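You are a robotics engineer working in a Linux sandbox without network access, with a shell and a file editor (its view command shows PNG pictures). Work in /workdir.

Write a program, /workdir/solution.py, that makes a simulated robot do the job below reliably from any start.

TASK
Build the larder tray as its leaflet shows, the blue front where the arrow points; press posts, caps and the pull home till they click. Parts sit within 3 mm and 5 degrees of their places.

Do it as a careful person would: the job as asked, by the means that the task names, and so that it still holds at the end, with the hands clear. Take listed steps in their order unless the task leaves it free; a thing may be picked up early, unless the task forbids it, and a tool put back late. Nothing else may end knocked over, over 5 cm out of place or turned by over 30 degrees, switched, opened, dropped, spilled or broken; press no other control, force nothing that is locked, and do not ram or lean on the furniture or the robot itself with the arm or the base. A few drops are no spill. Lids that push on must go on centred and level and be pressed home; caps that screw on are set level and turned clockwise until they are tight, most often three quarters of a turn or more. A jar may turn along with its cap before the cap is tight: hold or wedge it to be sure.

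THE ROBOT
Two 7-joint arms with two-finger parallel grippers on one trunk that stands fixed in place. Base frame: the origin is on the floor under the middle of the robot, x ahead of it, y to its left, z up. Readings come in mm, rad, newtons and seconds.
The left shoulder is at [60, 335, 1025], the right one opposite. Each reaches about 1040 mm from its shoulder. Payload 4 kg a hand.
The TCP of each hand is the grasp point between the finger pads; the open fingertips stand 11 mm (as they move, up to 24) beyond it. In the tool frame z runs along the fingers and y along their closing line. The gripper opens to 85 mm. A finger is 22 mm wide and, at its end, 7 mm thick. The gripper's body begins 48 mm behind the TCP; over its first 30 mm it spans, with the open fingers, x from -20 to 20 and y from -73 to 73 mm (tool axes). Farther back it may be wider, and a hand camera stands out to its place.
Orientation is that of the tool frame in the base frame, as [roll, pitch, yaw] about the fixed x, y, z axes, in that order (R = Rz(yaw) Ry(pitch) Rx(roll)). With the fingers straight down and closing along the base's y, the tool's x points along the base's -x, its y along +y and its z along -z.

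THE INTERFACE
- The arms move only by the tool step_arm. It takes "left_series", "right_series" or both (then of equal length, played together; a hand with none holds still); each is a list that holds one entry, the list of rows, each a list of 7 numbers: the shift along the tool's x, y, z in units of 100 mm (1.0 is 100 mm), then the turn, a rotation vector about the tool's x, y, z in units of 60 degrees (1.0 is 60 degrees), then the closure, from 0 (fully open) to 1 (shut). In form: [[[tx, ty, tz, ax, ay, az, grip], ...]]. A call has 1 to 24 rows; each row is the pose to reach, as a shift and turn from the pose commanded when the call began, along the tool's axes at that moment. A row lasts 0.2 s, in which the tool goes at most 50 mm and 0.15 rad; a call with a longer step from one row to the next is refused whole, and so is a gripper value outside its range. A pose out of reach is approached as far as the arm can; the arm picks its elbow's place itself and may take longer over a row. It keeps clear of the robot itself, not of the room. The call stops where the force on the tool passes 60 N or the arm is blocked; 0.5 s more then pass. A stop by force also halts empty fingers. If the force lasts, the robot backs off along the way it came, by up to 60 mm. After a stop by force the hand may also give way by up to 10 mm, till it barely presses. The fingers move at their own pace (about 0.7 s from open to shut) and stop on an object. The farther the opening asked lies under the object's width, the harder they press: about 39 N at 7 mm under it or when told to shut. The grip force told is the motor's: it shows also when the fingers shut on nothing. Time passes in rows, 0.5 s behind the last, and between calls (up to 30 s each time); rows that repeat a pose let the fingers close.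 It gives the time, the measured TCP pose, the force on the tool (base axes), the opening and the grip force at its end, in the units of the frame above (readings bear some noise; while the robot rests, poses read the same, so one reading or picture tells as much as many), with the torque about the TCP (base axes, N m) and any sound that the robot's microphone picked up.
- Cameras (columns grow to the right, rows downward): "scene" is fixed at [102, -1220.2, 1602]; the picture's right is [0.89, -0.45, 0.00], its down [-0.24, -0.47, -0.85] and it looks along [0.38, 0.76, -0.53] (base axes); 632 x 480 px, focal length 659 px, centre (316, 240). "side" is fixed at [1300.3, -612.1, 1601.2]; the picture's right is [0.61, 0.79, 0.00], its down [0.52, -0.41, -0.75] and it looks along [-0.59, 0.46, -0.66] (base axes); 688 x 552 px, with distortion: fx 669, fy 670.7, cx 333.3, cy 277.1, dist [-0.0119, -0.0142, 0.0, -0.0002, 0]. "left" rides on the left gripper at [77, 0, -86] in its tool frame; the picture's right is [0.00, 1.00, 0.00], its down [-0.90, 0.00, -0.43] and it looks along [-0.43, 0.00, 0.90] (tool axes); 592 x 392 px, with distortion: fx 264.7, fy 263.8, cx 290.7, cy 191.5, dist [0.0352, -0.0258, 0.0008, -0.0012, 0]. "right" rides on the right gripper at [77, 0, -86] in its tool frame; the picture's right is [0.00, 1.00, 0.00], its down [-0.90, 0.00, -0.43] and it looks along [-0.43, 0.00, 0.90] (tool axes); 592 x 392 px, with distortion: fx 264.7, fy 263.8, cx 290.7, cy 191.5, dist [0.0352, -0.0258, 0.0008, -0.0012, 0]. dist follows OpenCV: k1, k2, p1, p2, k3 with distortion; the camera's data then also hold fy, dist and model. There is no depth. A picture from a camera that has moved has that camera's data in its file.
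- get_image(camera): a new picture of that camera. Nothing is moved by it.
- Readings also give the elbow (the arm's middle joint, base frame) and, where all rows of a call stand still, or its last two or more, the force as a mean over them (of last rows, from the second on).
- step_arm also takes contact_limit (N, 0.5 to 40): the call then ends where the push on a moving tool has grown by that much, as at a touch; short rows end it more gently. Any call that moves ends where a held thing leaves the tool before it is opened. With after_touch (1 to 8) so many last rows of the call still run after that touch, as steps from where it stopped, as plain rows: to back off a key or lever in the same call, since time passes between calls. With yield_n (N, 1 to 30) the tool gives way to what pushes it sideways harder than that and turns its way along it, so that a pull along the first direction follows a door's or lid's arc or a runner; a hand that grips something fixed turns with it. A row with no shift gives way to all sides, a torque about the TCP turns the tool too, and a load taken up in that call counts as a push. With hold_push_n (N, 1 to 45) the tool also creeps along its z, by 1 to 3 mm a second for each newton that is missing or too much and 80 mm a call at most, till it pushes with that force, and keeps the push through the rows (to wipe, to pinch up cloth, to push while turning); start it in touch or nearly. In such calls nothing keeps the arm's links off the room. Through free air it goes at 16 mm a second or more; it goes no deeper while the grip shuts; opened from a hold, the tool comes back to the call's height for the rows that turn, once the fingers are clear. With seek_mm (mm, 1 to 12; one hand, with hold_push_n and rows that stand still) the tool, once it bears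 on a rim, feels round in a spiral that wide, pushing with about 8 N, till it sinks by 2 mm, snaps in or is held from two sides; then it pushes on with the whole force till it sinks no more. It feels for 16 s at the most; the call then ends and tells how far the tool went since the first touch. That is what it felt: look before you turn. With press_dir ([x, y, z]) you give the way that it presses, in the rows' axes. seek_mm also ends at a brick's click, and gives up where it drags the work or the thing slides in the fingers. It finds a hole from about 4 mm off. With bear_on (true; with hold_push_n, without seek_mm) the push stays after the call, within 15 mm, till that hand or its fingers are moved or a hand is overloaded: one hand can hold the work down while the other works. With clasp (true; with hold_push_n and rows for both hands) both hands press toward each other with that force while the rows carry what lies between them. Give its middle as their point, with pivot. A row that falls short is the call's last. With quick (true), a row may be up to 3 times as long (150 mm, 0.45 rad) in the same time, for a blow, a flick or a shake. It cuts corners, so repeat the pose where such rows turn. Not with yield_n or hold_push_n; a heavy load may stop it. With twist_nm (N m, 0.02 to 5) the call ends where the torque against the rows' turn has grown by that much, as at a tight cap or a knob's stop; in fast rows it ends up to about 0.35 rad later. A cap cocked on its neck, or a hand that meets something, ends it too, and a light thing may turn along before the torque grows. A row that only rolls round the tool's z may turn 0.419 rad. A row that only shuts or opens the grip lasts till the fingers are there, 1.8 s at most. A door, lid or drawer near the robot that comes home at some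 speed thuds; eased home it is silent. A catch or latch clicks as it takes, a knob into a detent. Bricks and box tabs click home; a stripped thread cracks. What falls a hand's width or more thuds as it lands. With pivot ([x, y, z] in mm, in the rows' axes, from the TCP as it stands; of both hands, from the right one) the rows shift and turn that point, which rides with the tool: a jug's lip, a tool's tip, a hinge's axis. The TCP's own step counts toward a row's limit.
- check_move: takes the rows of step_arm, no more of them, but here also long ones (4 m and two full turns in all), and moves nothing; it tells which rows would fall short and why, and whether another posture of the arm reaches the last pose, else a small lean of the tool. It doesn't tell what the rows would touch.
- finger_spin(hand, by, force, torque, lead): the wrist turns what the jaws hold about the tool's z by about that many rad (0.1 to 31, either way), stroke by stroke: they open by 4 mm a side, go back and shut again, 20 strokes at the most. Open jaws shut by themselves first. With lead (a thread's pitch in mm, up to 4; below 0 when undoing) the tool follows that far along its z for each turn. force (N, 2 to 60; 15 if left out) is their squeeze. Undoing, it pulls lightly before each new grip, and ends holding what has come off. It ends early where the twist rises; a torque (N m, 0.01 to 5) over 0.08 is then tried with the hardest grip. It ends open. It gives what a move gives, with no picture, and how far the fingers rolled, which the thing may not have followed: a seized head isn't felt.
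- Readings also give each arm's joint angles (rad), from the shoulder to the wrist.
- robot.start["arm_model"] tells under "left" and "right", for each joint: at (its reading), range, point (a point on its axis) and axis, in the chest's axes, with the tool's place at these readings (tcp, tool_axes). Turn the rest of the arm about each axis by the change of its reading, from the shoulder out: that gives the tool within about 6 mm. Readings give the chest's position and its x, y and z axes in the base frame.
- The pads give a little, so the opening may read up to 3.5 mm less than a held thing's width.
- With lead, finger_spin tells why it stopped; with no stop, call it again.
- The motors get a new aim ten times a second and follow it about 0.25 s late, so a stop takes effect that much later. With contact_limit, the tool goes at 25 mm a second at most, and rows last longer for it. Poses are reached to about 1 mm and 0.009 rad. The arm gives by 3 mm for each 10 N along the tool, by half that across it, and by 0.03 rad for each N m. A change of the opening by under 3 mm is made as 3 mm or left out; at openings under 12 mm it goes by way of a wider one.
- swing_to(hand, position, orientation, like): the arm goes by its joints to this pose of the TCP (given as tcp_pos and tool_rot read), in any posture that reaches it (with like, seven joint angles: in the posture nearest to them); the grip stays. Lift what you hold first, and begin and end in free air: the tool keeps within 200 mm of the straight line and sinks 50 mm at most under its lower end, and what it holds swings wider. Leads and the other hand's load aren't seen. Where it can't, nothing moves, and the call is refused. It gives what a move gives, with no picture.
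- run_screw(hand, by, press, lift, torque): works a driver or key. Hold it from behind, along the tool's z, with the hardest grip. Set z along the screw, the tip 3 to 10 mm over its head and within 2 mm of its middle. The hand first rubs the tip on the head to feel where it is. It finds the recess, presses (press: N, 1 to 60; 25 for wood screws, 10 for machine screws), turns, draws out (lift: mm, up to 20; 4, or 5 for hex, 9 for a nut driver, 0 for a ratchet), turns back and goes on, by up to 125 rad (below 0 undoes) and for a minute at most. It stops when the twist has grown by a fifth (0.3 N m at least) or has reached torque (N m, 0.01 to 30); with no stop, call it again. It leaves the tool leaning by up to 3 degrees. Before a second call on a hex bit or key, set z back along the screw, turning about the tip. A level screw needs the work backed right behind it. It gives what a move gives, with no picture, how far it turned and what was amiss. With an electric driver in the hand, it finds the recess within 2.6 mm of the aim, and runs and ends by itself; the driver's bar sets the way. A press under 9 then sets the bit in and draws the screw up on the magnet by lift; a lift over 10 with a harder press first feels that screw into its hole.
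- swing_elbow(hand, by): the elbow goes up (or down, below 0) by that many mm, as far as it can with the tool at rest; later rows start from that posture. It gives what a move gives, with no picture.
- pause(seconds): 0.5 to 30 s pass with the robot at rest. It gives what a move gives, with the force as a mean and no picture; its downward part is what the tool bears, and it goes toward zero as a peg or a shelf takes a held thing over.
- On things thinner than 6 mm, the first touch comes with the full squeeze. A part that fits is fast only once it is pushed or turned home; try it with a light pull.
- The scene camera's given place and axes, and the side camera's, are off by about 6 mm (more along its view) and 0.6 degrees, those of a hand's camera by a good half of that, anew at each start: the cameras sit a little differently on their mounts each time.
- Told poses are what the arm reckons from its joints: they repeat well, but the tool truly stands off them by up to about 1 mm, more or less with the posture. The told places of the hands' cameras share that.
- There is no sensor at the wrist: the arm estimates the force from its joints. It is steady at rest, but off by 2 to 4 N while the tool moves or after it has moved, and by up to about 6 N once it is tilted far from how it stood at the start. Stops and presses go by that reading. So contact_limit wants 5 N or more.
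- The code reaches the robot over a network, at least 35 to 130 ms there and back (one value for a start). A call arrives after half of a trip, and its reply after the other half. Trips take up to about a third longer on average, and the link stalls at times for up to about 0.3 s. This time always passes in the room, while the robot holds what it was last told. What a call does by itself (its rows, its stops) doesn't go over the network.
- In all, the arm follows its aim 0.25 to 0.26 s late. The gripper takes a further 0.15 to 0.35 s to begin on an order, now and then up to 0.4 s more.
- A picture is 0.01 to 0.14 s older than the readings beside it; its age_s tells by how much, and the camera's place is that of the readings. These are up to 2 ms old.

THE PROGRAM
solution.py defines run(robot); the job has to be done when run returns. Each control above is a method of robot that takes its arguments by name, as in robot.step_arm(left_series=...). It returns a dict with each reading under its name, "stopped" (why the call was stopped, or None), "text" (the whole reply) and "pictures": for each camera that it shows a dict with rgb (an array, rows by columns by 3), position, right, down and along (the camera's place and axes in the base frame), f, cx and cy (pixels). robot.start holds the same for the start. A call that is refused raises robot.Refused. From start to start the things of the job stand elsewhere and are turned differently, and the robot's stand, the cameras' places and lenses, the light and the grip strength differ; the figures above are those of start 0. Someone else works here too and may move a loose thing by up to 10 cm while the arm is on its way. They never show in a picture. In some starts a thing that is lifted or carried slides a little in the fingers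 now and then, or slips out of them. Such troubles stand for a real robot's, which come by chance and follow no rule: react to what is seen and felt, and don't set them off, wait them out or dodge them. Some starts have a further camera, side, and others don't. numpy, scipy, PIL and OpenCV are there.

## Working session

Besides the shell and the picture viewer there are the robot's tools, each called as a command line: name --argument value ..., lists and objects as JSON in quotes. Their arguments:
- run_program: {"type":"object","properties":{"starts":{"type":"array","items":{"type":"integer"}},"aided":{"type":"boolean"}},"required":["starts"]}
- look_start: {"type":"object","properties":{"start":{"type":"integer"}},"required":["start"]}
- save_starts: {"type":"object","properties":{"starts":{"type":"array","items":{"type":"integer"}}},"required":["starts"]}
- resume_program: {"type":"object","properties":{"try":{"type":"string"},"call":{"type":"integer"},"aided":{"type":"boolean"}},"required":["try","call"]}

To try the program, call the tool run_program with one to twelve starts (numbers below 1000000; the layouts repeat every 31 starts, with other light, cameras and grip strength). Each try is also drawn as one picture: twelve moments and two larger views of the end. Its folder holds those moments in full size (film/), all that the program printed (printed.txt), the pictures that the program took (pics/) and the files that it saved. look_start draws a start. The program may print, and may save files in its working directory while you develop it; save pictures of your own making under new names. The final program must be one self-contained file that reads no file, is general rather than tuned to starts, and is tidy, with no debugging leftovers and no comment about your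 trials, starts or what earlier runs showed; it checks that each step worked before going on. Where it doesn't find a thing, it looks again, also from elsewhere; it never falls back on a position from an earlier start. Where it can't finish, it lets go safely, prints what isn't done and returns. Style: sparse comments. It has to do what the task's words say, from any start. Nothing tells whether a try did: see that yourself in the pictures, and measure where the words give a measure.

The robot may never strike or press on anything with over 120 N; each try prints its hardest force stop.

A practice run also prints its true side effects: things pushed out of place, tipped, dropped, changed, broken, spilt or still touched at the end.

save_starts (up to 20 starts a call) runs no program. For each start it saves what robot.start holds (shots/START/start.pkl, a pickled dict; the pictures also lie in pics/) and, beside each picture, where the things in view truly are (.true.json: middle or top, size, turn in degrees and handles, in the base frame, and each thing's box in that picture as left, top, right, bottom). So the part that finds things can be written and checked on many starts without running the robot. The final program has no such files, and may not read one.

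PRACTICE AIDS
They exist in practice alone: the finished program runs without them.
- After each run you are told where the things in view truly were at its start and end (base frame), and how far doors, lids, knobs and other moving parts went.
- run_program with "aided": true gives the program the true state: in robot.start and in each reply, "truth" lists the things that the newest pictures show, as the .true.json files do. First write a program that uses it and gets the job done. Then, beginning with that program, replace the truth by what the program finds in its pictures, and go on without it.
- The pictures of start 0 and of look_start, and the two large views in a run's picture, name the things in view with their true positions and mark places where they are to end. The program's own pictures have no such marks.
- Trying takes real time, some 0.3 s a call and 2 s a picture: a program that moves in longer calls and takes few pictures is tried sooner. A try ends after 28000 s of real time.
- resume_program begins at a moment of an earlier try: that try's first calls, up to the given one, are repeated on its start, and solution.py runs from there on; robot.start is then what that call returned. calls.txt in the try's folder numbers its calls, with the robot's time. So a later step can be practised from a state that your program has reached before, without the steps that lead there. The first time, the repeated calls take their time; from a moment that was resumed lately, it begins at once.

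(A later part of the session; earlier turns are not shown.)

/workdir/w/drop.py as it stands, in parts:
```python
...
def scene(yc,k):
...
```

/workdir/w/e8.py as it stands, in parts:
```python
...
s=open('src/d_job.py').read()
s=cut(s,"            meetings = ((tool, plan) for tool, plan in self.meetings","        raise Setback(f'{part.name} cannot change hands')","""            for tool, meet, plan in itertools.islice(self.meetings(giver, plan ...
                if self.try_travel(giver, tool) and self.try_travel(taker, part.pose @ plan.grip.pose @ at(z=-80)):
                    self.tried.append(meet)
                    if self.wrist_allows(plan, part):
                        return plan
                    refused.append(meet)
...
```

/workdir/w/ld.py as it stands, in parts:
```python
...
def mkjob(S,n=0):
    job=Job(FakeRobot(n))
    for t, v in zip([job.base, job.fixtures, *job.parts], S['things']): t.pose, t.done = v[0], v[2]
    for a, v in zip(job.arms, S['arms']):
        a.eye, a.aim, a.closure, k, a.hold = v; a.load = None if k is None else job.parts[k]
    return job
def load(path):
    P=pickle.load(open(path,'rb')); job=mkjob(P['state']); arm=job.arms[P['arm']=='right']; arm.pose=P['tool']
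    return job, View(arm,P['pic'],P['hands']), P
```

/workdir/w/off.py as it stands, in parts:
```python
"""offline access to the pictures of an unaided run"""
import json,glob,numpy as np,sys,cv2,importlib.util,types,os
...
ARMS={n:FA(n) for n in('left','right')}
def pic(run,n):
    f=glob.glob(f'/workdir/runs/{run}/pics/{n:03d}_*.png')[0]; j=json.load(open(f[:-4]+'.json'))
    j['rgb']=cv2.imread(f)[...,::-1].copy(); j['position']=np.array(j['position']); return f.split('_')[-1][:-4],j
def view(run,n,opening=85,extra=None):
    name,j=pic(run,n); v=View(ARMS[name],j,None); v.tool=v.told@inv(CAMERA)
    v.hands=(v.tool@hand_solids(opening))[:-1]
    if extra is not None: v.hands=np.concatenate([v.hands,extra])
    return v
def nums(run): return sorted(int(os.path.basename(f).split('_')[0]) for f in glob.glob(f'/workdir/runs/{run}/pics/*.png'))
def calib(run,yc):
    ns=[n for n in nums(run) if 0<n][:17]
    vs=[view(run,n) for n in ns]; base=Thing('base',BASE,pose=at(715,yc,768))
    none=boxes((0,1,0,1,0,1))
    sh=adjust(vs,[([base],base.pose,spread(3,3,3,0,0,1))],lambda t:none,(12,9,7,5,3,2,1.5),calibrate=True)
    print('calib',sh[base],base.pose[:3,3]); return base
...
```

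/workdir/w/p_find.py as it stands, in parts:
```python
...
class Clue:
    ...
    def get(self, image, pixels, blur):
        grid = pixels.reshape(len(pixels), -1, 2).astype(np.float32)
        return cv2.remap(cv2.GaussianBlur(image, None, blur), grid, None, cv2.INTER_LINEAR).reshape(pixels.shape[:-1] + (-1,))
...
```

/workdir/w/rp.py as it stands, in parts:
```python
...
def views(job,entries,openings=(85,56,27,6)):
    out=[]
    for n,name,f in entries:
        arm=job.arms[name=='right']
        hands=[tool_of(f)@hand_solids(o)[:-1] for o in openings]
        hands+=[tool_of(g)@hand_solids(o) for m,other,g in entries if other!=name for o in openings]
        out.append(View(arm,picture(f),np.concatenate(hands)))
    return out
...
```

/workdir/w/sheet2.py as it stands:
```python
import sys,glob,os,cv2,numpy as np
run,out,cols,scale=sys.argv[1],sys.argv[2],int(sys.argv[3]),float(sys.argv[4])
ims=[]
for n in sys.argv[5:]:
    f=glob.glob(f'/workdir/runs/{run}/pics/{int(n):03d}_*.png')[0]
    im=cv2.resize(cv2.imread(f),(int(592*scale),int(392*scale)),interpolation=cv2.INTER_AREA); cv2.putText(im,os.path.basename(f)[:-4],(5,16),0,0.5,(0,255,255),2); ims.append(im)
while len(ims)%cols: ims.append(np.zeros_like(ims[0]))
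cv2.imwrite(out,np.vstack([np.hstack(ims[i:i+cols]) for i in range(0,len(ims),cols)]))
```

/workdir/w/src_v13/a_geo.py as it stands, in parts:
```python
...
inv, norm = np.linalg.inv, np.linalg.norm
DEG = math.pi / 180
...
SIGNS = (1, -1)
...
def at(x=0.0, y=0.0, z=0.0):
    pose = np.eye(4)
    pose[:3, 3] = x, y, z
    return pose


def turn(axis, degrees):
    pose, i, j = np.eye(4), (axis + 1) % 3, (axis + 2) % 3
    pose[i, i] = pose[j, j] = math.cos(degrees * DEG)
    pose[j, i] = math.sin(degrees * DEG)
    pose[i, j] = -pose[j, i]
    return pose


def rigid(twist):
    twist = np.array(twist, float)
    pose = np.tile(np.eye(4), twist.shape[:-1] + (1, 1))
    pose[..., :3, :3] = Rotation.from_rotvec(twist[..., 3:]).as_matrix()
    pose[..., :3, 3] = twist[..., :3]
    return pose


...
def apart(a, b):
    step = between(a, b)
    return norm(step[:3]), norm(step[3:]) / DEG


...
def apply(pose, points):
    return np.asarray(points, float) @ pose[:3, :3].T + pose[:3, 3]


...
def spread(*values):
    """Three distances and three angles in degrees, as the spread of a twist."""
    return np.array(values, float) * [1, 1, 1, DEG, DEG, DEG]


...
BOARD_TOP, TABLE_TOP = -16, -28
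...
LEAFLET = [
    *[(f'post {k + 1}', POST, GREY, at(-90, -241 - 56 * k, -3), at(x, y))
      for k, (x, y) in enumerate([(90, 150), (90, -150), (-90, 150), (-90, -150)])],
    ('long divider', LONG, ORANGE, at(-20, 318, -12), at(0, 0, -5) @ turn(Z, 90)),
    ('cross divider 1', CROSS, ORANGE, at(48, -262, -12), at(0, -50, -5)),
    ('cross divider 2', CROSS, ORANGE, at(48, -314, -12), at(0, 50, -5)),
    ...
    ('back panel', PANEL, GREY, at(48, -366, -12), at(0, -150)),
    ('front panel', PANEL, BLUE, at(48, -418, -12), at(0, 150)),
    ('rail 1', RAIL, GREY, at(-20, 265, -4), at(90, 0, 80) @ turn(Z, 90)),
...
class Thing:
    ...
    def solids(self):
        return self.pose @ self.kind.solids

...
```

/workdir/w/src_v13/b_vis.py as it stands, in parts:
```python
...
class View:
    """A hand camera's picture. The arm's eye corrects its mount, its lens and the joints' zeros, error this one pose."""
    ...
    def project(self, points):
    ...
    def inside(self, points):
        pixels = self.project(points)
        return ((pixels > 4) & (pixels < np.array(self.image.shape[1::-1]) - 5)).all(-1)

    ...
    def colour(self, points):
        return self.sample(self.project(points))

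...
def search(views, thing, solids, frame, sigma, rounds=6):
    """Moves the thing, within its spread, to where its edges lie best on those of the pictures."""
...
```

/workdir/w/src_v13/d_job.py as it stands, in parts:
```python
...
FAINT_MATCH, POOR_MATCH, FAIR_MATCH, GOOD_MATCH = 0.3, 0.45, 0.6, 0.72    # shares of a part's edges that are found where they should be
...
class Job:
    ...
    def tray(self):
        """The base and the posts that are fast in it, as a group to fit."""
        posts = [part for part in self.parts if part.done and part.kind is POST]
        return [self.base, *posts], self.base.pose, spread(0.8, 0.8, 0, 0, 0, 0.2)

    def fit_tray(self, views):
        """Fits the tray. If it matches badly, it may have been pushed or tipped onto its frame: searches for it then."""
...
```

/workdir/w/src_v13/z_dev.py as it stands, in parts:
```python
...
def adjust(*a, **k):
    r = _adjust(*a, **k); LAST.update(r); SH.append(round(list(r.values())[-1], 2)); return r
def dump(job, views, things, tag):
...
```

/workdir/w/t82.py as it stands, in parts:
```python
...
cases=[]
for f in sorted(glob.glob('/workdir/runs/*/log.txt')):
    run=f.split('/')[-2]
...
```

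View /workdir/w/z.png

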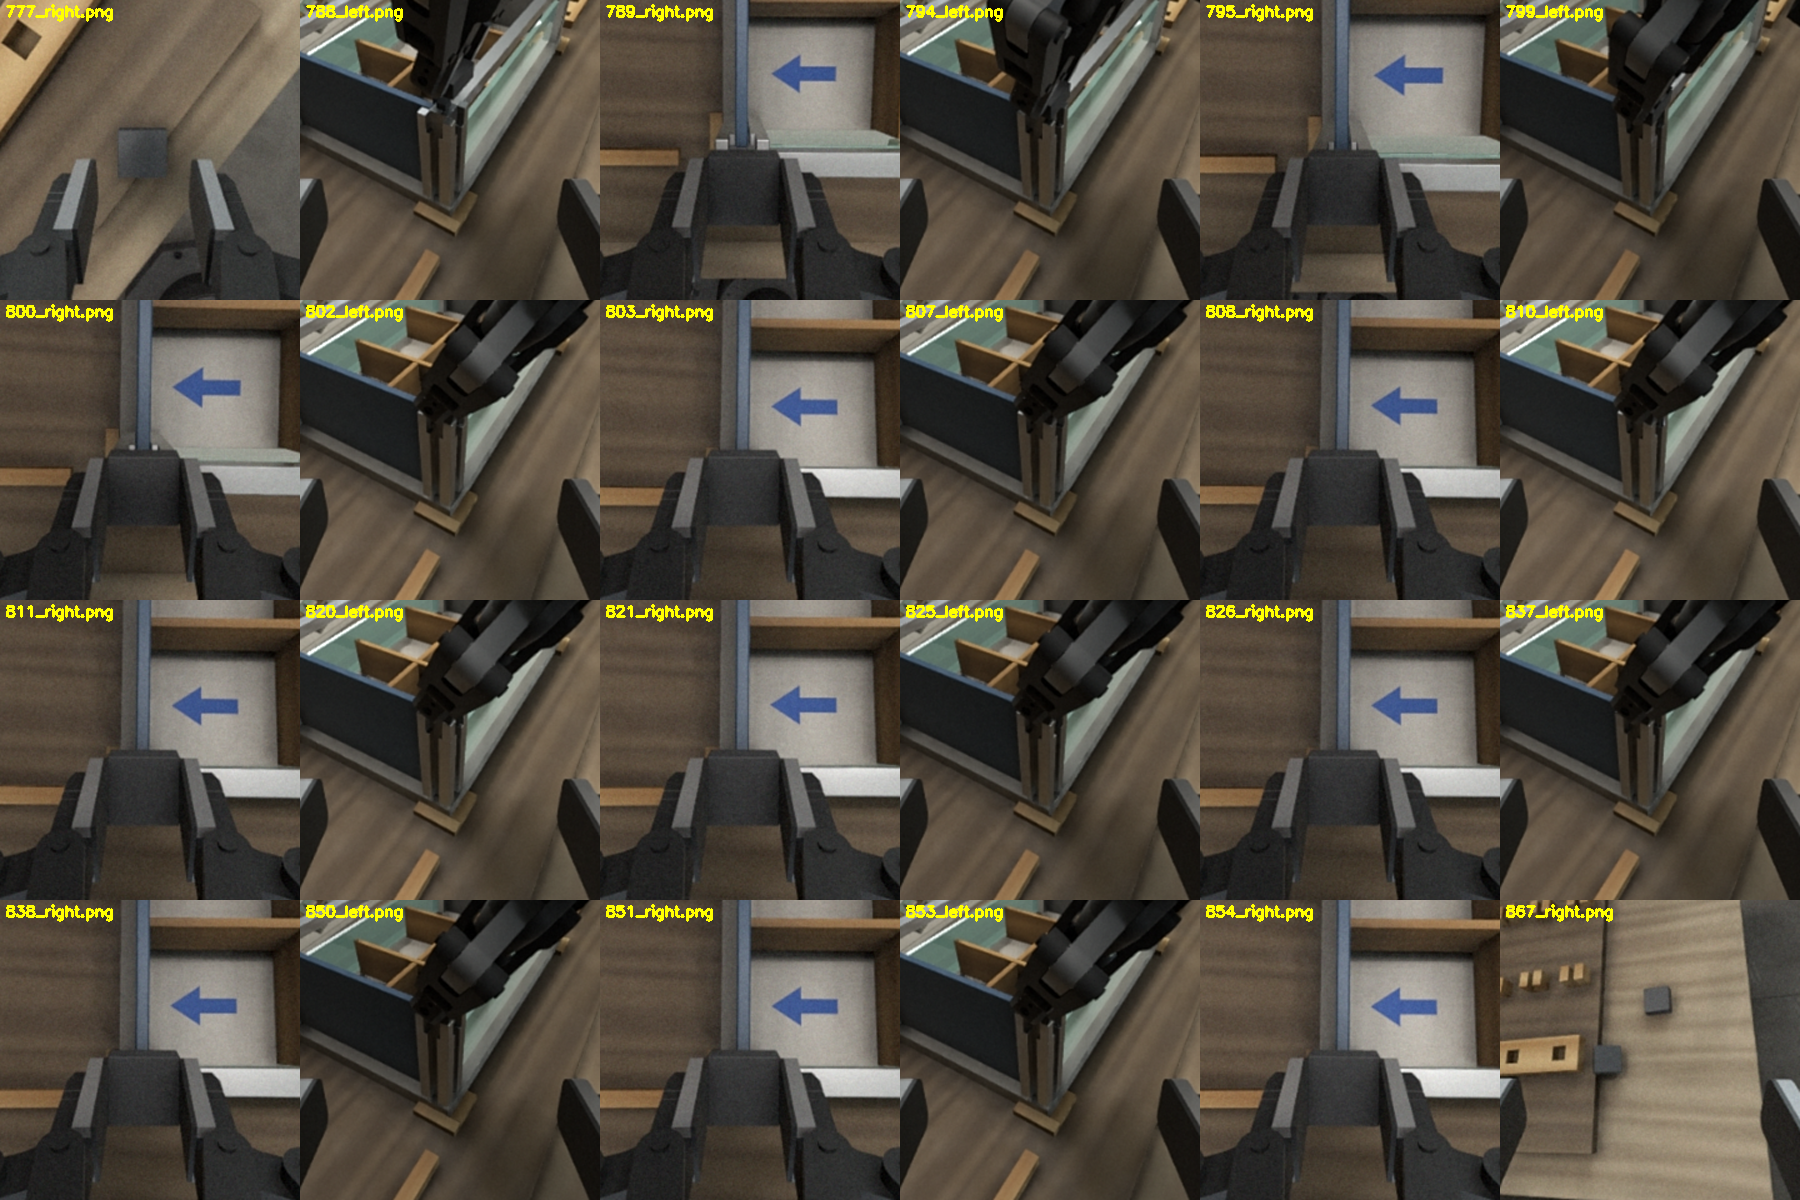

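```bash
cd /workdir/w; cat ld.py | head -60; cat > t90.py <<'E'
from off import *
import pickle,re
names=[e[0] for e in LEAFLET]
for run in sorted(glob.glob('/workdir/runs/*/')):
    fs=sorted(glob.glob(run+'p[0-9]*.pkl')); out=[]; last=None
    for f in fs:
        try: P=pickle.load(open(f,'rb'))
        except Exception as e: continue
        if not P.get('truth') or P['arm']!='right': continue
        for k,a in enumerate(P['state']['arms']):
            if a[3] is not None and names[a[3]].startswith('cap'):
                pose=P['state']['things'][2+a[3]][0]; c=apply(pose,[0,0,6])
                t=min(P['truth'],key=lambda t:norm(c-t['centre']))
                if 'cap' in t['name'] and norm(c-t['centre'])<25:
                    tilt=np.degrees(np.arccos(abs(pose[2,2])))
                    n=int(f[-8:-4])
                    out.append(('\n  %d:'%n if last is None or n-last>12 else '')+f" {(np.array(t['centre'])-c).round(0).astype(int)} {min(t['tilt'],180-t['tilt'])}/{tilt:.0f}".replace('[ ','[')); last=n
    if out: print(run.split('/')[-2],''.join(out)[:1500])
E
OMP_NUM_THREADS=1 python3 t90.py
```

```text
import pickle,sys,glob,os,time
for f in sorted(glob.glob('/workdir/w/src/[a-y]_*.py')): exec(compile(open(f).read(),f,'exec'))
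np.set_printoptions(precision=2, suppress=True, linewidth=200)
class FakeRobot:
    def __init__(s,n=0): s.start=pickle.load(open(f'/workdir/shots/{n}/start.pkl','rb'))
def mkjob(S,n=0):
    job=Job(FakeRobot(n))
    for t, v in zip([job.base, job.fixtures, *job.parts], S['things']): t.pose, t.done = v[0], v[2]
    for a, v in zip(job.arms, S['arms']):
        a.eye, a.aim, a.closure, k, a.hold = v; a.load = None if k is None else job.parts[k]
    return job
def load(path):
    P=pickle.load(open(path,'rb')); job=mkjob(P['state']); arm=job.arms[P['arm']=='right']; arm.pose=P['tool']
    return job, View(arm,P['pic'],P['hands']), P
022_start5 
  553: [0 1 2] 1/0 [0 1 1] 1/0 [0 1 2] 0/0
  637: [2 0 2] 2/0 [1 1 0] 1/0
  717: [1 0 1] 89/90 [1 0 0] 90/90
  754: [1 0 1] 0/0 [1 -1  1] 2/0 [0 0 1] 3/0
023_start102 
  539: [1 0 0] 1/0 [-1 -1  0] 0/0 [-1 -1  1] 1/0
024_start123 
  102: [-1  0  0] 2/0
  619: [-1  0  0] 1/0 [0 0 1] 2/0 [-1  0  0] 2/0
  659: [0 0 1] 1/0 [0 -1 -1] 3/0 [0 1 0] 3/0
  699: [0 0 0] 1/0 [-1  0  0] 1/0 [0 1 0] 1/0 [-1  0 -1] 1/0
026_start102 
  597: [2 -1 -5] 1/0 [0 -1  0] 0/0 [0 -1  0] 0/0
  719: [1 -2 -2] 3/0 [-1  0  1] 1/0 [0 0 1] 1/0
033_start1 
  901: [0 0 1] 2/0 [0 0 0] 0/0 [0 0 0] 1/0
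  1089: [0  0 -2] 4/0 [-1  1  1] 2/0 [0 -1  1] 1/0 [0 0 1] 1/0
  1167: [0 -1  1] 2/0 [0 0 1] 4/0 [0 0 0] 5/0 [0 0 0] 5/0
035_start2001 
  565: [1  0 -1] 1/0 [0 -1  0] 1/0
  604: [0 -1  0] 2/0 [0  0 -1] 1/0 [0 0 0] 1/0
  646: [-1 -1 -1] 0/0 [0  0 -1] 1/0
035_start2002 
  756: [0 -1  0] 1/0 [-1  0  0] 1/0 [0 -1  0] 1/0
  796: [-1  0 -1] 1/0 [-1  0 -1] 1/0 [0 0 0] 1/0
  839: [-1 -3 -3] 2/0 [0 0 0] 1/0 [0 0 0] 1/0
036_start2003 
  622: [0 -1  0] 2/0 [1 0 0] 1/0 [0 -1  1] 0/0
  661: [0 -1 -1] 0/0 [1 0 1] 1/0
  701: [1 0 0] 1/0 [0 -1  0] 0/0
036_start2004 
  709: [-1  0  1] 1/0 [-1  0  0] 1/0 [0 1 1] 1/0
  751: [0 0 0] 0/0 [1 1 1] 1/0
  830: [0 1 1] 1/0 [1 1 1] 2/0 [0 1 0] 2/0 [0 0 1] 1/0
038_start2009 
  708: [0 -1  0] 2/2 [-1 -1  0] 2/2 [0 -1  0] 2/2
  754: [-1 -1 -1] 1/2 [0 0 0] 2/2 [0 -1  0] 2/2
  794: [0 -1  1] 3/2 [0 -1  0] 2/2 [0 0 0] 1/2
042_start2018 
  725: [0 0 0] 1/0 [0 -1 -1] 1/0
  768: [-1 -1  0] 1/0 [-1 -1  0] 1/0
  809: [0 -2  0] 2/0 [-1 -1 -4] 2/0 [0  0 -4] 2/0
044_start2018 
  807: [0 -1  0] 3/0 [0 0 1] 2/0 [-1 -1  2] 2/0 [0 -1  0] 2/0 [-1 -1 -3] 2/0 [-1 -1 -3] 2/0 [-1 -1 -4] 2/0 [-1 -1 -4] 3/0 [-1  0 -4] 3/0 [-1 -1 -4] 2/0 [-1 -1 -4] 2/0 [-1 -1 -4] 2/0 [-1 -1 -4] 2/0 [-1 -1 -4] 2/0 [-1  0 -4] 2/0 [0 -1 -4] 3/0 [-1 -1 -4] 3/0 [0  0 -4] 3/0 [-1 -1 -4] 3/0
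  929: [0 -1  0] 1/0 [0 -1  0] 1/0
```

```bash
cd /workdir/w; nproc; cat > t91.py <<'E'
from ld import *
from multiprocessing import Pool
names=[e[0] for e in LEAFLET]
KIND=sys.argv[1]
def pairs():
    for run in sorted(glob.glob('/workdir/runs/*/')):
        if int(run.split('/')[-2][:3])<24: continue
        fs=sorted(glob.glob(run+'p[0-9]*.pkl'))
        for a,b in zip(fs,fs[1:]):
            if int(b[-8:-4])-int(a[-8:-4])>3: continue
            try: A,B=pickle.load(open(a,'rb')),pickle.load(open(b,'rb'))
            except Exception: continue
            if A['arm']!='left' or B['arm']!='right': continue
            if any(x[3] is not None and names[x[3]].startswith(KIND) for x in B['state']['arms']): yield a,b
def setup(a,b):
    A,B=pickle.load(open(a,'rb')),pickle.load(open(b,'rb')); job=mkjob(B['state']); views=[]
    for arm,P in zip(job.arms,(A,B)):
        arm.pose=P['tool']; v=View(arm,P['pic'],P['hands']); views.append(v)
    return job,views,B
if __name__=='__main__':
    L=list(pairs()); pickle.dump(L,open(f'pairs_{KIND}.pkl','wb')); print(len(L))
    P=pickle.load(open(L[0][0],'rb')); print(P.keys(), P['state'].keys(), [x[0] for x in P['state']['arms']])
E
OMP_NUM_THREADS=1 python3 t91.py cap; OMP_NUM_THREADS=1 python3 t91.py pull | head -1;  grep -h "fit.* pull .*seat" ../runs/0[34]*/log.txt | awk '{print}' | sed 's/seat.*//' | python3 -c "
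import sys,re,numpy as np
R=[(float(re.search('q=([\d.]+)',l)[1]),*map(float,re.search(r'moved\[(.*)\]',l)[1].split())) for l in sys.stdin]
R=np.array(R); np.set_printoptions(precision=2,suppress=True); print(len(R)); print(np.percentile(R[:,0],[0,10,50,90])); print(np.percentile(abs(R[:,1:]),[50,90,100],axis=0))"; grep -n "jacobian" t8*.py t7*.py | head -5
```

```text
2
224
dict_keys(['pic', 'arm', 'hands', 'tool', 'state', 'truth']) dict_keys(['things', 'arms']) [array([-2.33, -0.21,  0.35,  0.  , -0.  ,  0.  ,  0.  , -0.41, -0.41]), array([ 1.76, -3.01, -1.41,  0.01,  0.  ,  0.  ,  0.  , -0.4 , -0.25])]
87
76
[0.49 0.64 0.78 0.86]
[[ 0.21  0.17  0.45  0.1   0.58  0.1 ]
 [ 0.91  0.61  1.39  0.55  4.13  0.24]
 [ 8.95  1.56  8.15  2.62 19.42  0.63]]<string>:3: SyntaxWarning: invalid escape sequence '\d'
```

```bash
cd /workdir/w; cat > t92.py <<'E'
from t91 import *
import re
def joints(run,n,h):
    q=None
    for l in open(run+'/moves.txt'):
        w=l.split()
        if not w[0].isdigit() or int(w[0])>n: continue
        if w[3]==h: q=np.array(re.search(r' q \[(.*?)\]',l)[1].split(),float)
    return q
def full(a,b):
    A,B=pickle.load(open(a,'rb')),pickle.load(open(b,'rb')); S=B['state']
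    S['arms']=[(np.r_[x[0],np.zeros(16-len(x[0]))],*x[1:]) for x in S['arms']]
    job=mkjob(S); views=[]
    for t,v in zip(job.parts,S['things'][2:]): t.seat=v[1]
    for arm,P in zip(job.arms,(A,B)):
        q=joints(os.path.dirname(a),int(b[-8:-4]),arm.name[0])
        if q is not None: arm.joints=q
        arm.pose=P['tool']; views.append(View(arm,P['pic'],P['hands']))
    arm=next(x for x in job.arms if x.load)
    return job,views,B,arm
def variant(job,views,part,arm,sig,widens,good=GOOD_MATCH):
    expected=part.pose; frame=arm.pose@at(z=12); best=0,expected; 
    for w in widens:
        part.pose=expected
        search(views,part,job.solids(part),frame,sig*w,3+3*w)
        share=adjust(views,[job.tray(),([part],frame,sig*w)],job.solids,(2.5,2,1.5))[part]
        if share>best[0]+0.03: best=share,part.pose
        if best[0]>good: break
    return best
VS={'now':(spread(2.5,.6,2.5,.5,2,.4),(1,3,7)),'n2':(spread(2.5,.6,2.5,.5,2,.4),(1,)),'n1':(spread(2.5,.6,2.5,.5,1,.4),(1,)),'m1':(spread(1.5,.6,1.5,.5,1,.4),(1,))}
def work(ab):
    job,views,B,arm=full(*ab); part=arm.load
    if abs(part.pose[2,2])<.9: return None
    job.fit_tray(views); prior=part.pose; base=job.base.pose; errs=[v.error for v in views]; out={}
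    t=B['truth'] and min(B['truth'],key=lambda t:norm(part.centre-t['centre']))
    if not t or 'cap' not in t['name'] or norm(part.centre-t['centre'])>25: t=None
    for name,(sig,ws) in VS.items():
        for dz in (0,4):
            if name=='now' and dz: continue
            part.pose=at(z=dz)@prior; job.base.pose=base
            for v,e in zip(views,errs): v.error=e
            q,pose=variant(job,views,part,arm,sig,ws)
            out[name,dz]=q,pose
    return ab[1],prior,t,out,base
if __name__=='__main__':
    L=pickle.load(open('pairs_cap.pkl','rb'))
    with Pool(2) as p: R=[r for r in p.map(work,L,4) if r]
    pickle.dump(R,open('r92.pkl','wb'))
E
time OMP_NUM_THREADS=1 timeout 570 python3 t92.py
```

```text
Traceback (most recent call last):
  File "/workdir/w/t92.py", line 1, in <module>
    from t91 import *
  File "/workdir/w/t91.py", line 4, in <module>
    KIND=sys.argv[1]
         ~~~~~~~~^^^
IndexError: list index out of range

real	0m0.415s
user	0m0.332s
sys	0m0.060s
```

```bash
cd /workdir/w; time OMP_NUM_THREADS=1 timeout 570 python3 t92.py cap; cat > t93.py <<'E'
from ld import *
R=pickle.load(open(sys.argv[1],'rb'))
print(len(R),sum(r[2] is not None for r in R))
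for key in R[0][3]:
    q=np.array([r[3][key][0] for r in R]); mv=np.array([apart(r[1],r[3][key][1]) for r in R])
    T=[r for r in R if r[2]]
    e=np.array([apply(r[3][key][1],[0,0,6])-r[2]['centre'] for r in T]); tl=np.array([np.degrees(np.arccos(abs(r[3][key][1][2,2])))-min(r[2]['tilt'],180-r[2]['tilt']) for r in T])
    print(key,'q',np.percentile(q,[0,2,10,50]),'moved mm',np.percentile(mv[:,0],[50,90,100]),'deg',np.percentile(mv[:,1],[50,90,98,100]),'| xy',np.percentile(norm(e[:,:2],axis=1),[50,90,100]),'z',np.percentile(e[:,2],[0,10,50,90,100]),'tilt',np.percentile(abs(tl),[50,90,100]))
for r in R:
    k=list(r[3]); 
    if r[3][k[1]][0]<.5 or apart(r[1],r[3][k[0]][1])[1]>5 or apart(r[1],r[3][k[0]][1])[0]>4: print(r[0][14:],[(round(r[3][x][0],2),np.array(apart(r[1],r[3][x][1])).round(1).tolist()) for x in k if not x[1]],r[2] and (np.array(r[2]['centre'])-apply(r[1],[0,0,6]),r[2]['tilt']))
E
python3 t93.py r92.pkl | sed 's/np.float64//g'
```

```text
221 96
('now', 0) q [0.57 0.6  0.66 0.77] moved mm [0.89 2.84 4.97] deg [ 0.89  3.33  5.2  11.07] | xy [0.75 1.2  2.18] z [-1.95 -0.99 -0.26  0.61  1.4 ] tilt [0.71 1.93 5.69]
('n2', 0) q [0.47 0.57 0.64 0.75] moved mm [0.86 2.7  4.97] deg [0.77 2.64 4.07 5.35] | xy [0.78 1.17 2.16] z [-1.94 -0.95 -0.2   0.7   1.51] tilt [0.74 2.49 4.78]
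('n2', 4) q [0.47 0.56 0.63 0.75] moved mm [0.83 2.54 8.2 ] deg [0.84 2.72 4.   4.77] | xy [0.78 1.23 2.05] z [-1.75 -0.99 -0.18  1.1  10.2 ] tilt [0.83 2.38 4.85]
('n1', 0) q [0.46 0.53 0.61 0.75] moved mm [0.81 2.66 4.96] deg [0.48 1.38 2.05 3.56] | xy [0.76 1.17 2.2 ] z [-1.95 -0.93 -0.15  0.7   1.52] tilt [0.76 2.72 4.92]
('n1', 4) q [0.49 0.53 0.62 0.74] moved mm [0.78 2.57 8.27] deg [0.48 1.45 2.2  3.61] | xy [0.75 1.26 2.11] z [-1.89 -0.95 -0.17  1.1  10.38] tilt [0.76 2.57 4.91]
('m1', 0) q [0.47 0.54 0.62 0.74] moved mm [0.81 2.44 4.88] deg [0.48 1.43 2.05 3.66] | xy [0.76 1.19 2.1 ] z [-1.87 -0.96 -0.17  1.18  1.89] tilt [0.72 2.71 4.89]
('m1', 4) q [0.35 0.5  0.58 0.74] moved mm [0.76 1.79 7.76] deg [0.49 1.26 2.01 3.81] | xy [0.78 1.42 3.1 ] z [-1.81 -0.89 -0.04  2.91 10.39] tilt [0.74 2.47 4.91]
026_start102/p0597.pkl [((0.82), [5.0, 0.7]), ((0.82), [5.0, 0.7]), ((0.82), [5.0, 0.4]), ((0.81), [4.9, 0.5])] (array([ 2.04, -1.17, -4.84]), 1)
026_start102/p0722.pkl [((0.7), [2.4, 6.7]), ((0.64), [0.3, 0.8]), ((0.69), [0.3, 0.4]), ((0.69), [0.2, 0.3])] (array([-0.5 ,  0.07,  0.54]), 1)
033_start1/p1092.pkl [((0.77), [0.3, 3.6]), ((0.47), [0.4, 0.5]), ((0.48), [0.5, 0.2]), ((0.48), [0.4, 0.5])] (array([-0.58,  0.6 ,  0.63]), 2)
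037_start2008/p0709.pkl [((0.8), [2.4, 7.8]), ((0.64), [2.8, 1.0]), ((0.63), [2.9, 0.8]), ((0.64), [2.8, 0.9])] None
039_start2010/p0720.pkl [((0.71), [2.1, 5.4]), ((0.71), [2.0, 5.4]), ((0.5), [1.1, 1.1]), ((0.47), [1.0, 1.3])] None
039_start2010/p0767.pkl [((0.86), [1.2, 11.1]), ((0.7), [1.5, 2.6]), ((0.67), [1.6, 1.4]), ((0.68), [1.5, 1.5])] None
039_start2011/p0800.pkl [((0.66), [1.8, 5.9]), ((0.56), [1.6, 2.3]), ((0.55), [1.5, 1.1]), ((0.62), [1.5, 1.1])] None
044_start2018/p0860.pkl [((0.74), [4.4, 2.7]), ((0.7), [3.3, 0.2]), ((0.69), [3.4, 0.2]), ((0.67), [2.8, 0.2])] (array([-1.25, -0.45, -3.95]), 2)
044_start2018/p0876.pkl [((0.77), [4.2, 2.9]), ((0.67), [2.9, 0.4]), ((0.67), [3.1, 0.2]), ((0.7), [2.4, 0.1])] (array([-0.51, -1.05, -3.57]), 3)
real	4m46.449s
user	9m15.103s
sys	0m8.019s
```

```bash
cd /workdir/w; ls ../shots | wc -l; cat > t94.py <<'E'
from ld import *
import json
ims=[]
for n in range(31):
    try: s=pickle.load(open(f'/workdir/shots/{n}/start.pkl','rb'))
    except Exception: continue
    T=json.load(open(glob.glob(f'/workdir/shots/{n}/pics/*scene.true.json')[0]))
    T=T if isinstance(T,list) else T.get('things',T)
    fp=[t for t in T if t['name']=='front panel']; yc=fp[0]['centre'][1]+418 if fp else 0
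    best=None
    for cam in ('scene','side'):
        if cam not in s['pictures']: continue
        p=s['pictures'][cam]
        if best is None or p['position'][0]<best['position'][0]: best=p
    p=best
    xs=np.arange(620,-260,-4.)+715; ys=np.arange(700,-700,-4.)+yc
    P=np.stack([*np.meshgrid(xs,ys,indexing='ij'),np.full((len(xs),len(ys)),740)],-1)-np.array(p['position'])
    d=P@np.array(p['along']); u=P@np.array(p['right'])/d*p['f']+p['cx']; v=P@np.array(p['down'])/d*p['f']+p['cy']
    im=cv2.remap(np.asarray(p['rgb']),u.astype(np.float32),v.astype(np.float32),cv2.INTER_LINEAR)[...,::-1].copy()
    f=lambda x,y:(int((700-y)/4),int((620-x)/4))
    cv2.rectangle(im,f(215,330),f(480,-330),(0,0,255),1); cv2.rectangle(im,f(-222,594),f(210,-594),(0,255,0),1); cv2.putText(im,str(n),(5,16),0,.6,(0,255,255),2)
    ims.append(im)
ims=ims[:30]
while len(ims)%5: ims.append(ims[0]*0)
cv2.imwrite('z.png',np.vstack([np.hstack(ims[i:i+5]) for i in range(0,len(ims),5)]))
E
python3 t94.py
```

```text
31
```

View /workdir/w/z.png

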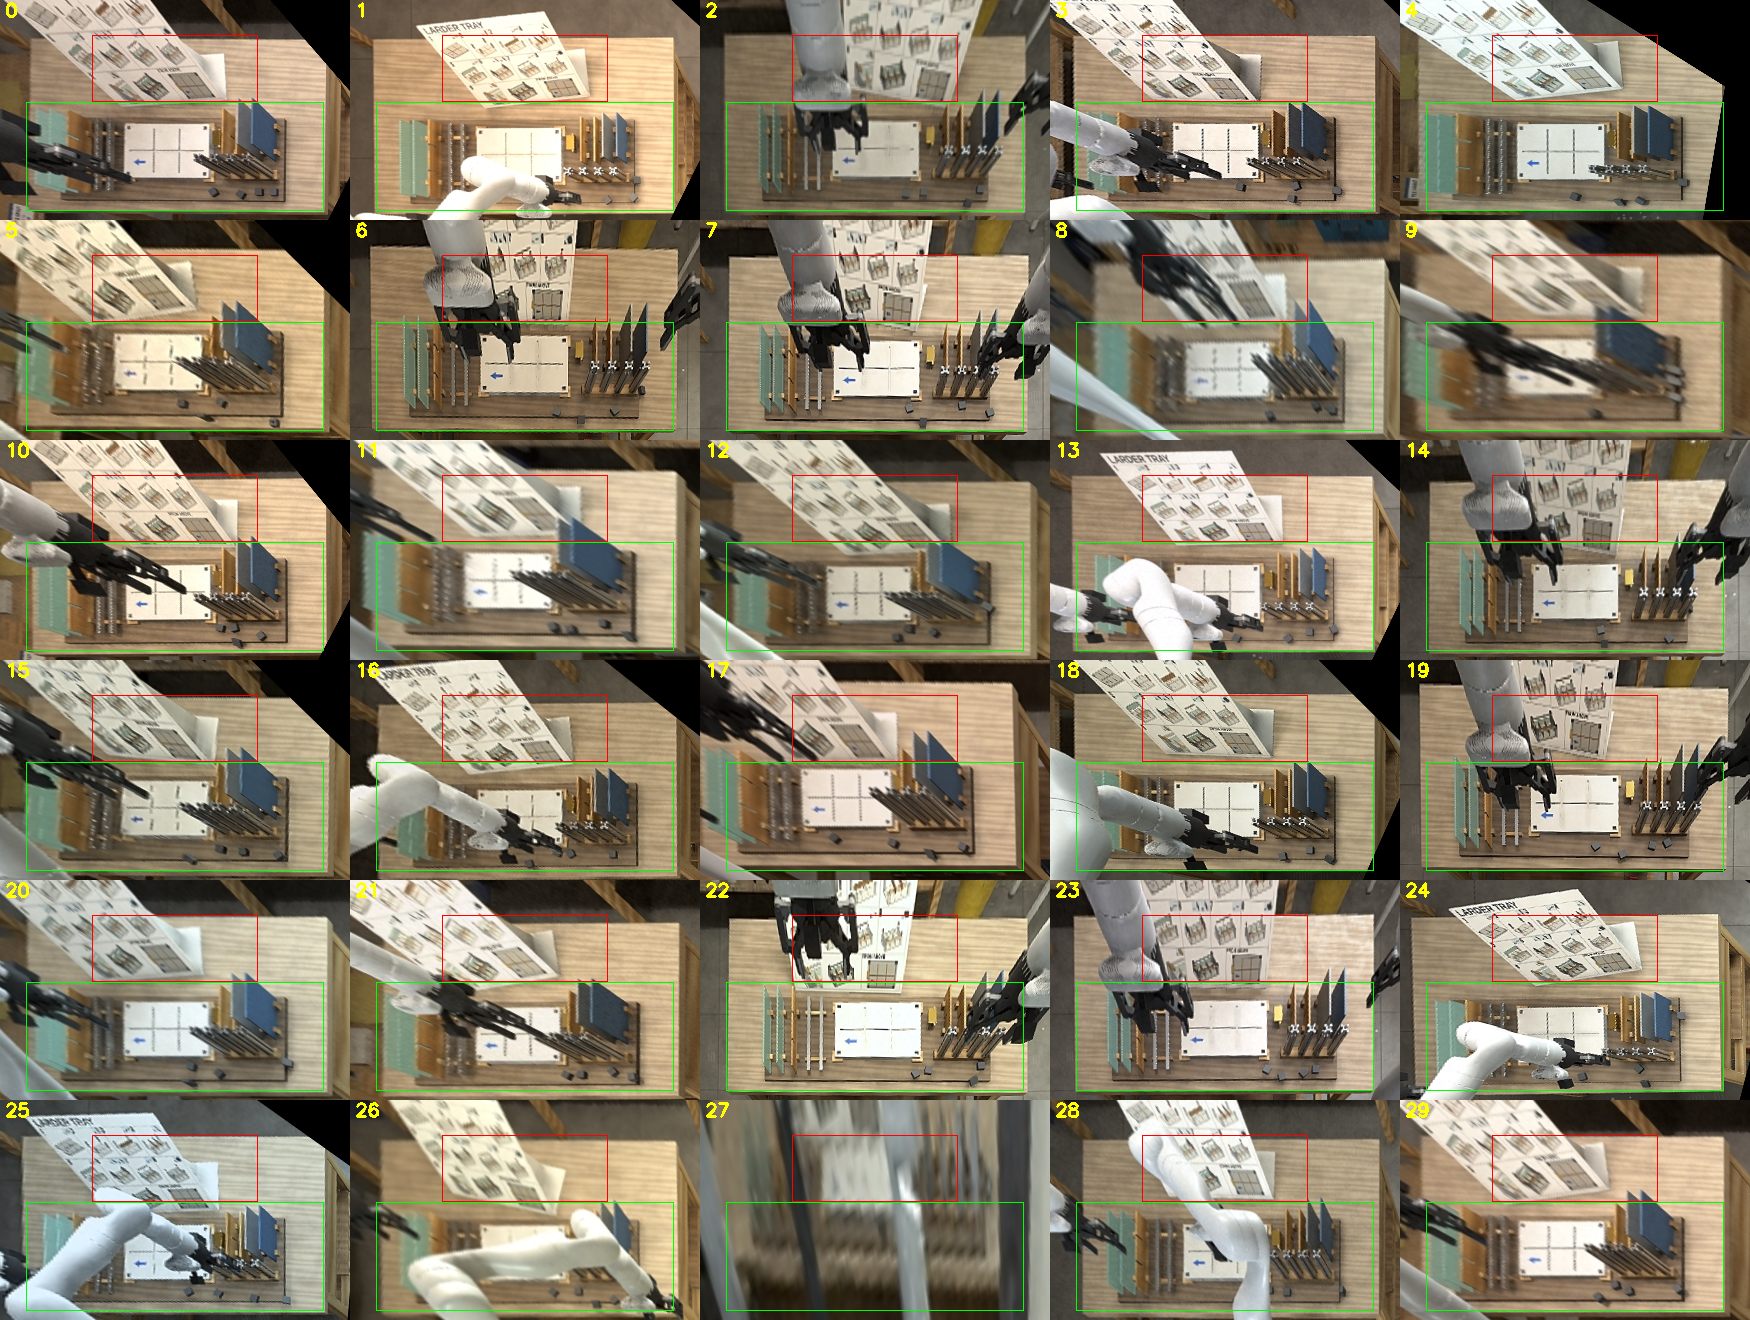

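```bash
cd /workdir/w; python3 - <<'E'
import json,glob
for f in glob.glob('/workdir/shots/2/pics/*.true.json'):
    T=json.load(open(f)); T=T if isinstance(T,list) else T.get('things',T); print(f[-20:],sorted({t['name'] for t in T}))
E
python3 sheet2.py 050_start2017 z.png 5 0.6 9 13 16 20 23 27 32 35 38 46 50 53 57 60 65 68 71 79 83 86
```

```text
s/000_side.true.json ['back panel', 'corner post', 'cross divider', 'front panel', 'gallery rail', 'long divider', 'post cap', 'side pane']
/000_scene.true.json ['back panel', 'corner post', 'cross divider', 'front panel', 'gallery rail', 'long divider', 'post cap', 'side pane']
/000_right.true.json ['back panel', 'corner post', 'cross divider', 'front panel', 'gallery rail', 'long divider', 'post cap', 'side pane']
s/000_left.true.json ['back panel', 'corner post', 'cross divider', 'front panel', 'gallery rail', 'long divider', 'post cap', 'side pane']
```

View /workdir/w/z.png

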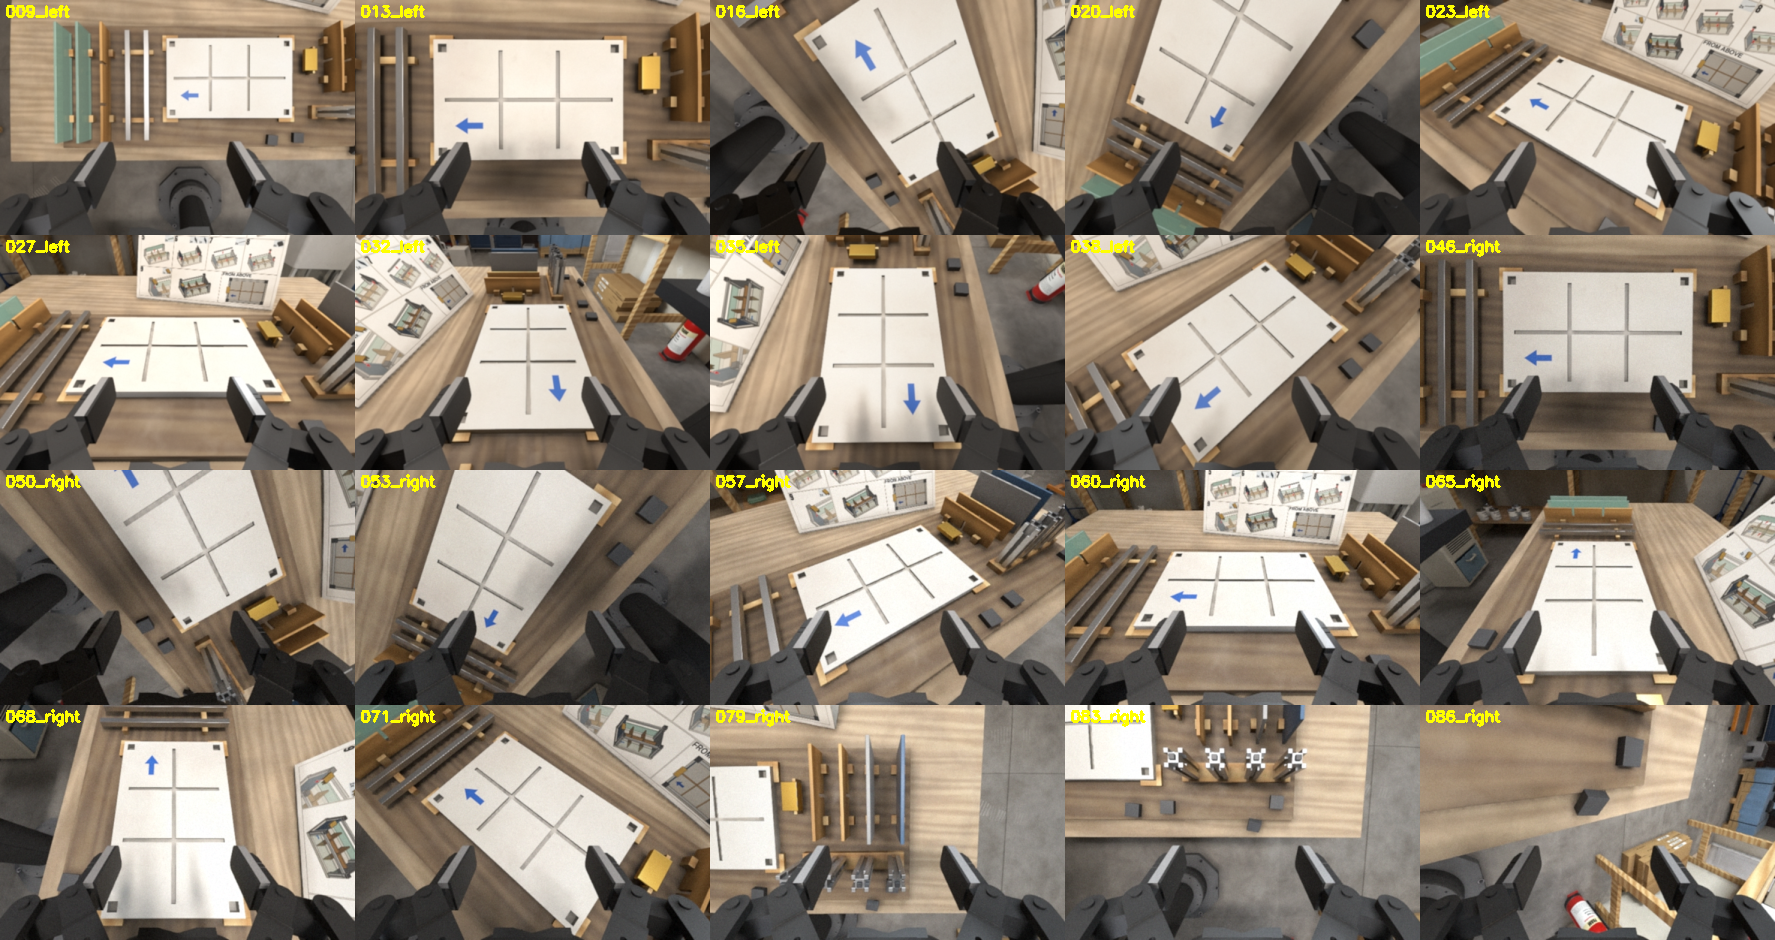

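```bash
cd /workdir/w; cat > t95.py <<'E'
from off import *
from scipy.optimize import minimize
def border(W,lean_,m,H=130):
    pts=[(0,y,m) for y in np.linspace(-W+20,W-20,20)]+[(0,s*(W-m),h) for s in SIGNS for h in np.linspace(15,H,8)]
    return apply(turn(Y,lean_),pts)
def score(views,poses,W,lean_,m=5):
    tot=0
    for v in views:
        a,b=[border(W,lean_,k)@poses[:,:3,:3].transpose(0,2,1)+poses[:,None,:3,3] for k in (m,-m)]
        tot=tot+((v.colour(a).min(2)-v.colour(b).min(2))*v.inside(a)*v.inside(b)).sum(1)
    return tot
rows=[]
for run,yc in (('050_start2017',-30),('050_start2016',-80),('050_start2014',-30)):
    for a in ARMS.values(): a.eye=a.eye*0
    base=calib(run,yc); ns=[n for n in nums(run) if n][:17]; vs=[view(run,n) for n in ns]
    G=np.array([(x,y,TABLE_TOP,0,0,yaw*DEG) for x in range(170,281,6) for y in range(-120,121,8) for yaw in range(-12,13,2)])
    g=G[score(vs,base.pose@rigid(G),212,25,8).argmax()]
    f=lambda p:-score(vs,base.pose@rigid([(p[0],p[1],TABLE_TOP,0,0,p[2]*DEG)]),p[3],p[4],3)[0]
    best=min((minimize(f,[g[0],g[1],g[5]/DEG,W,l],method='Nelder-Mead',options={'initial_simplex':np.array([g[0],g[1],g[5]/DEG,W,l])+np.r_[np.zeros((1,5)),np.diag([4,4,1,5,4])],'maxfev':250}) for W,l in((212,25),(205,35),(215,15))),key=lambda r:r.fun)
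    p=best.x; print(run,g,p,best.fun)
    T=base.pose@rigid((p[0],p[1],TABLE_TOP,0,0,p[2]*DEG)); ims=[]
    for k in (5,6,12,14):
        im=vs[k].image.astype(np.uint8).copy(); P=apply(T,border(p[3],p[4],0,300))
        for u in vs[k].project(P): cv2.circle(im,tuple(int(round(c)) for c in u),2,(255,0,0),-1)
        ims.append(im[...,::-1])
    rows.append(np.hstack(ims))
cv2.imwrite('z.png',cv2.resize(np.vstack(rows),None,fx=.75,fy=.75,interpolation=cv2.INTER_AREA))
E
time OMP_NUM_THREADS=1 python3 t95.py
```

```text
calib 0.9780844912804253 [715.51 -29.94 767.37]
050_start2017 [236.   -80.   -28.     0.     0.    -0.21] [229.91 -84.18 -10.69 211.73  26.77] -24383.677734375
calib 0.9945469417431609 [714.8  -80.36 767.56]
050_start2016 [224.  -56.  -28.    0.    0.    0.1] [221.28 -57.03   6.1  211.35  26.35] -25571.14453125
calib 0.9922625151486902 [714.7  -30.23 767.64]
050_start2014 [254.   -80.   -28.     0.     0.     0.14] [247.31 -80.68   7.19 211.81  26.43] -34338.296875
real	0m26.740s
user	0m25.723s
sys	0m0.914s
```

View /workdir/w/z.png

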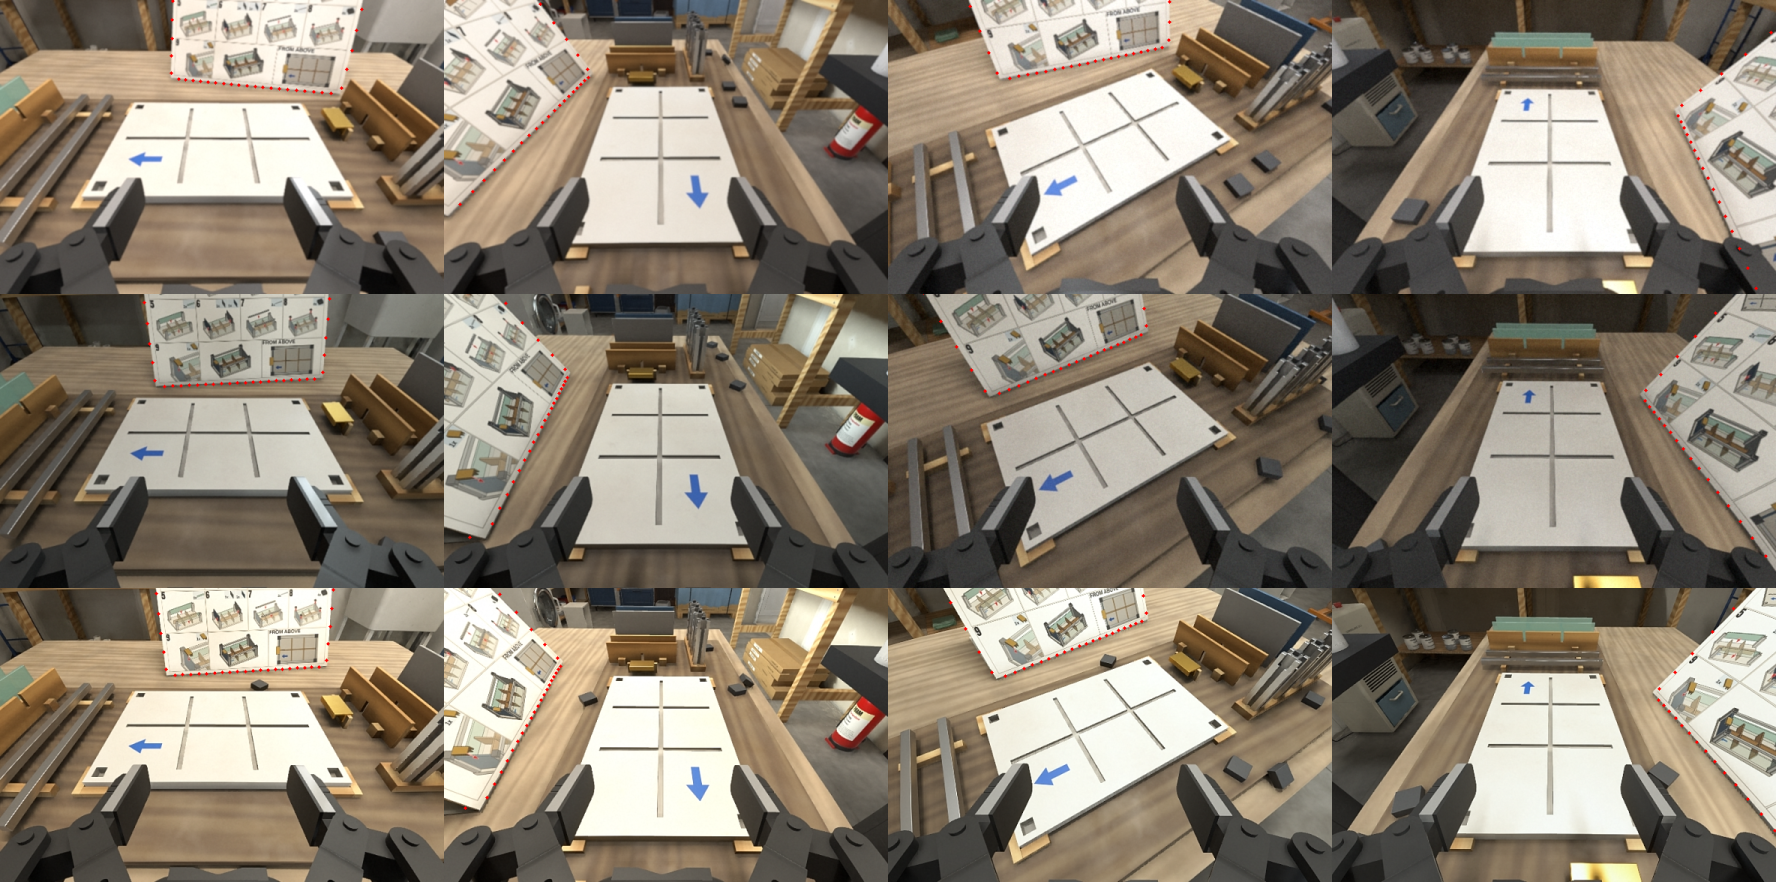

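```bash
cd /workdir/w; python3 sheet2.py 050_start2017 z.png 4 0.7 1161 1167 1172 1397 1401 1613 1623 1744 1749 1967 1971 2061
```

```text
(no output)
```

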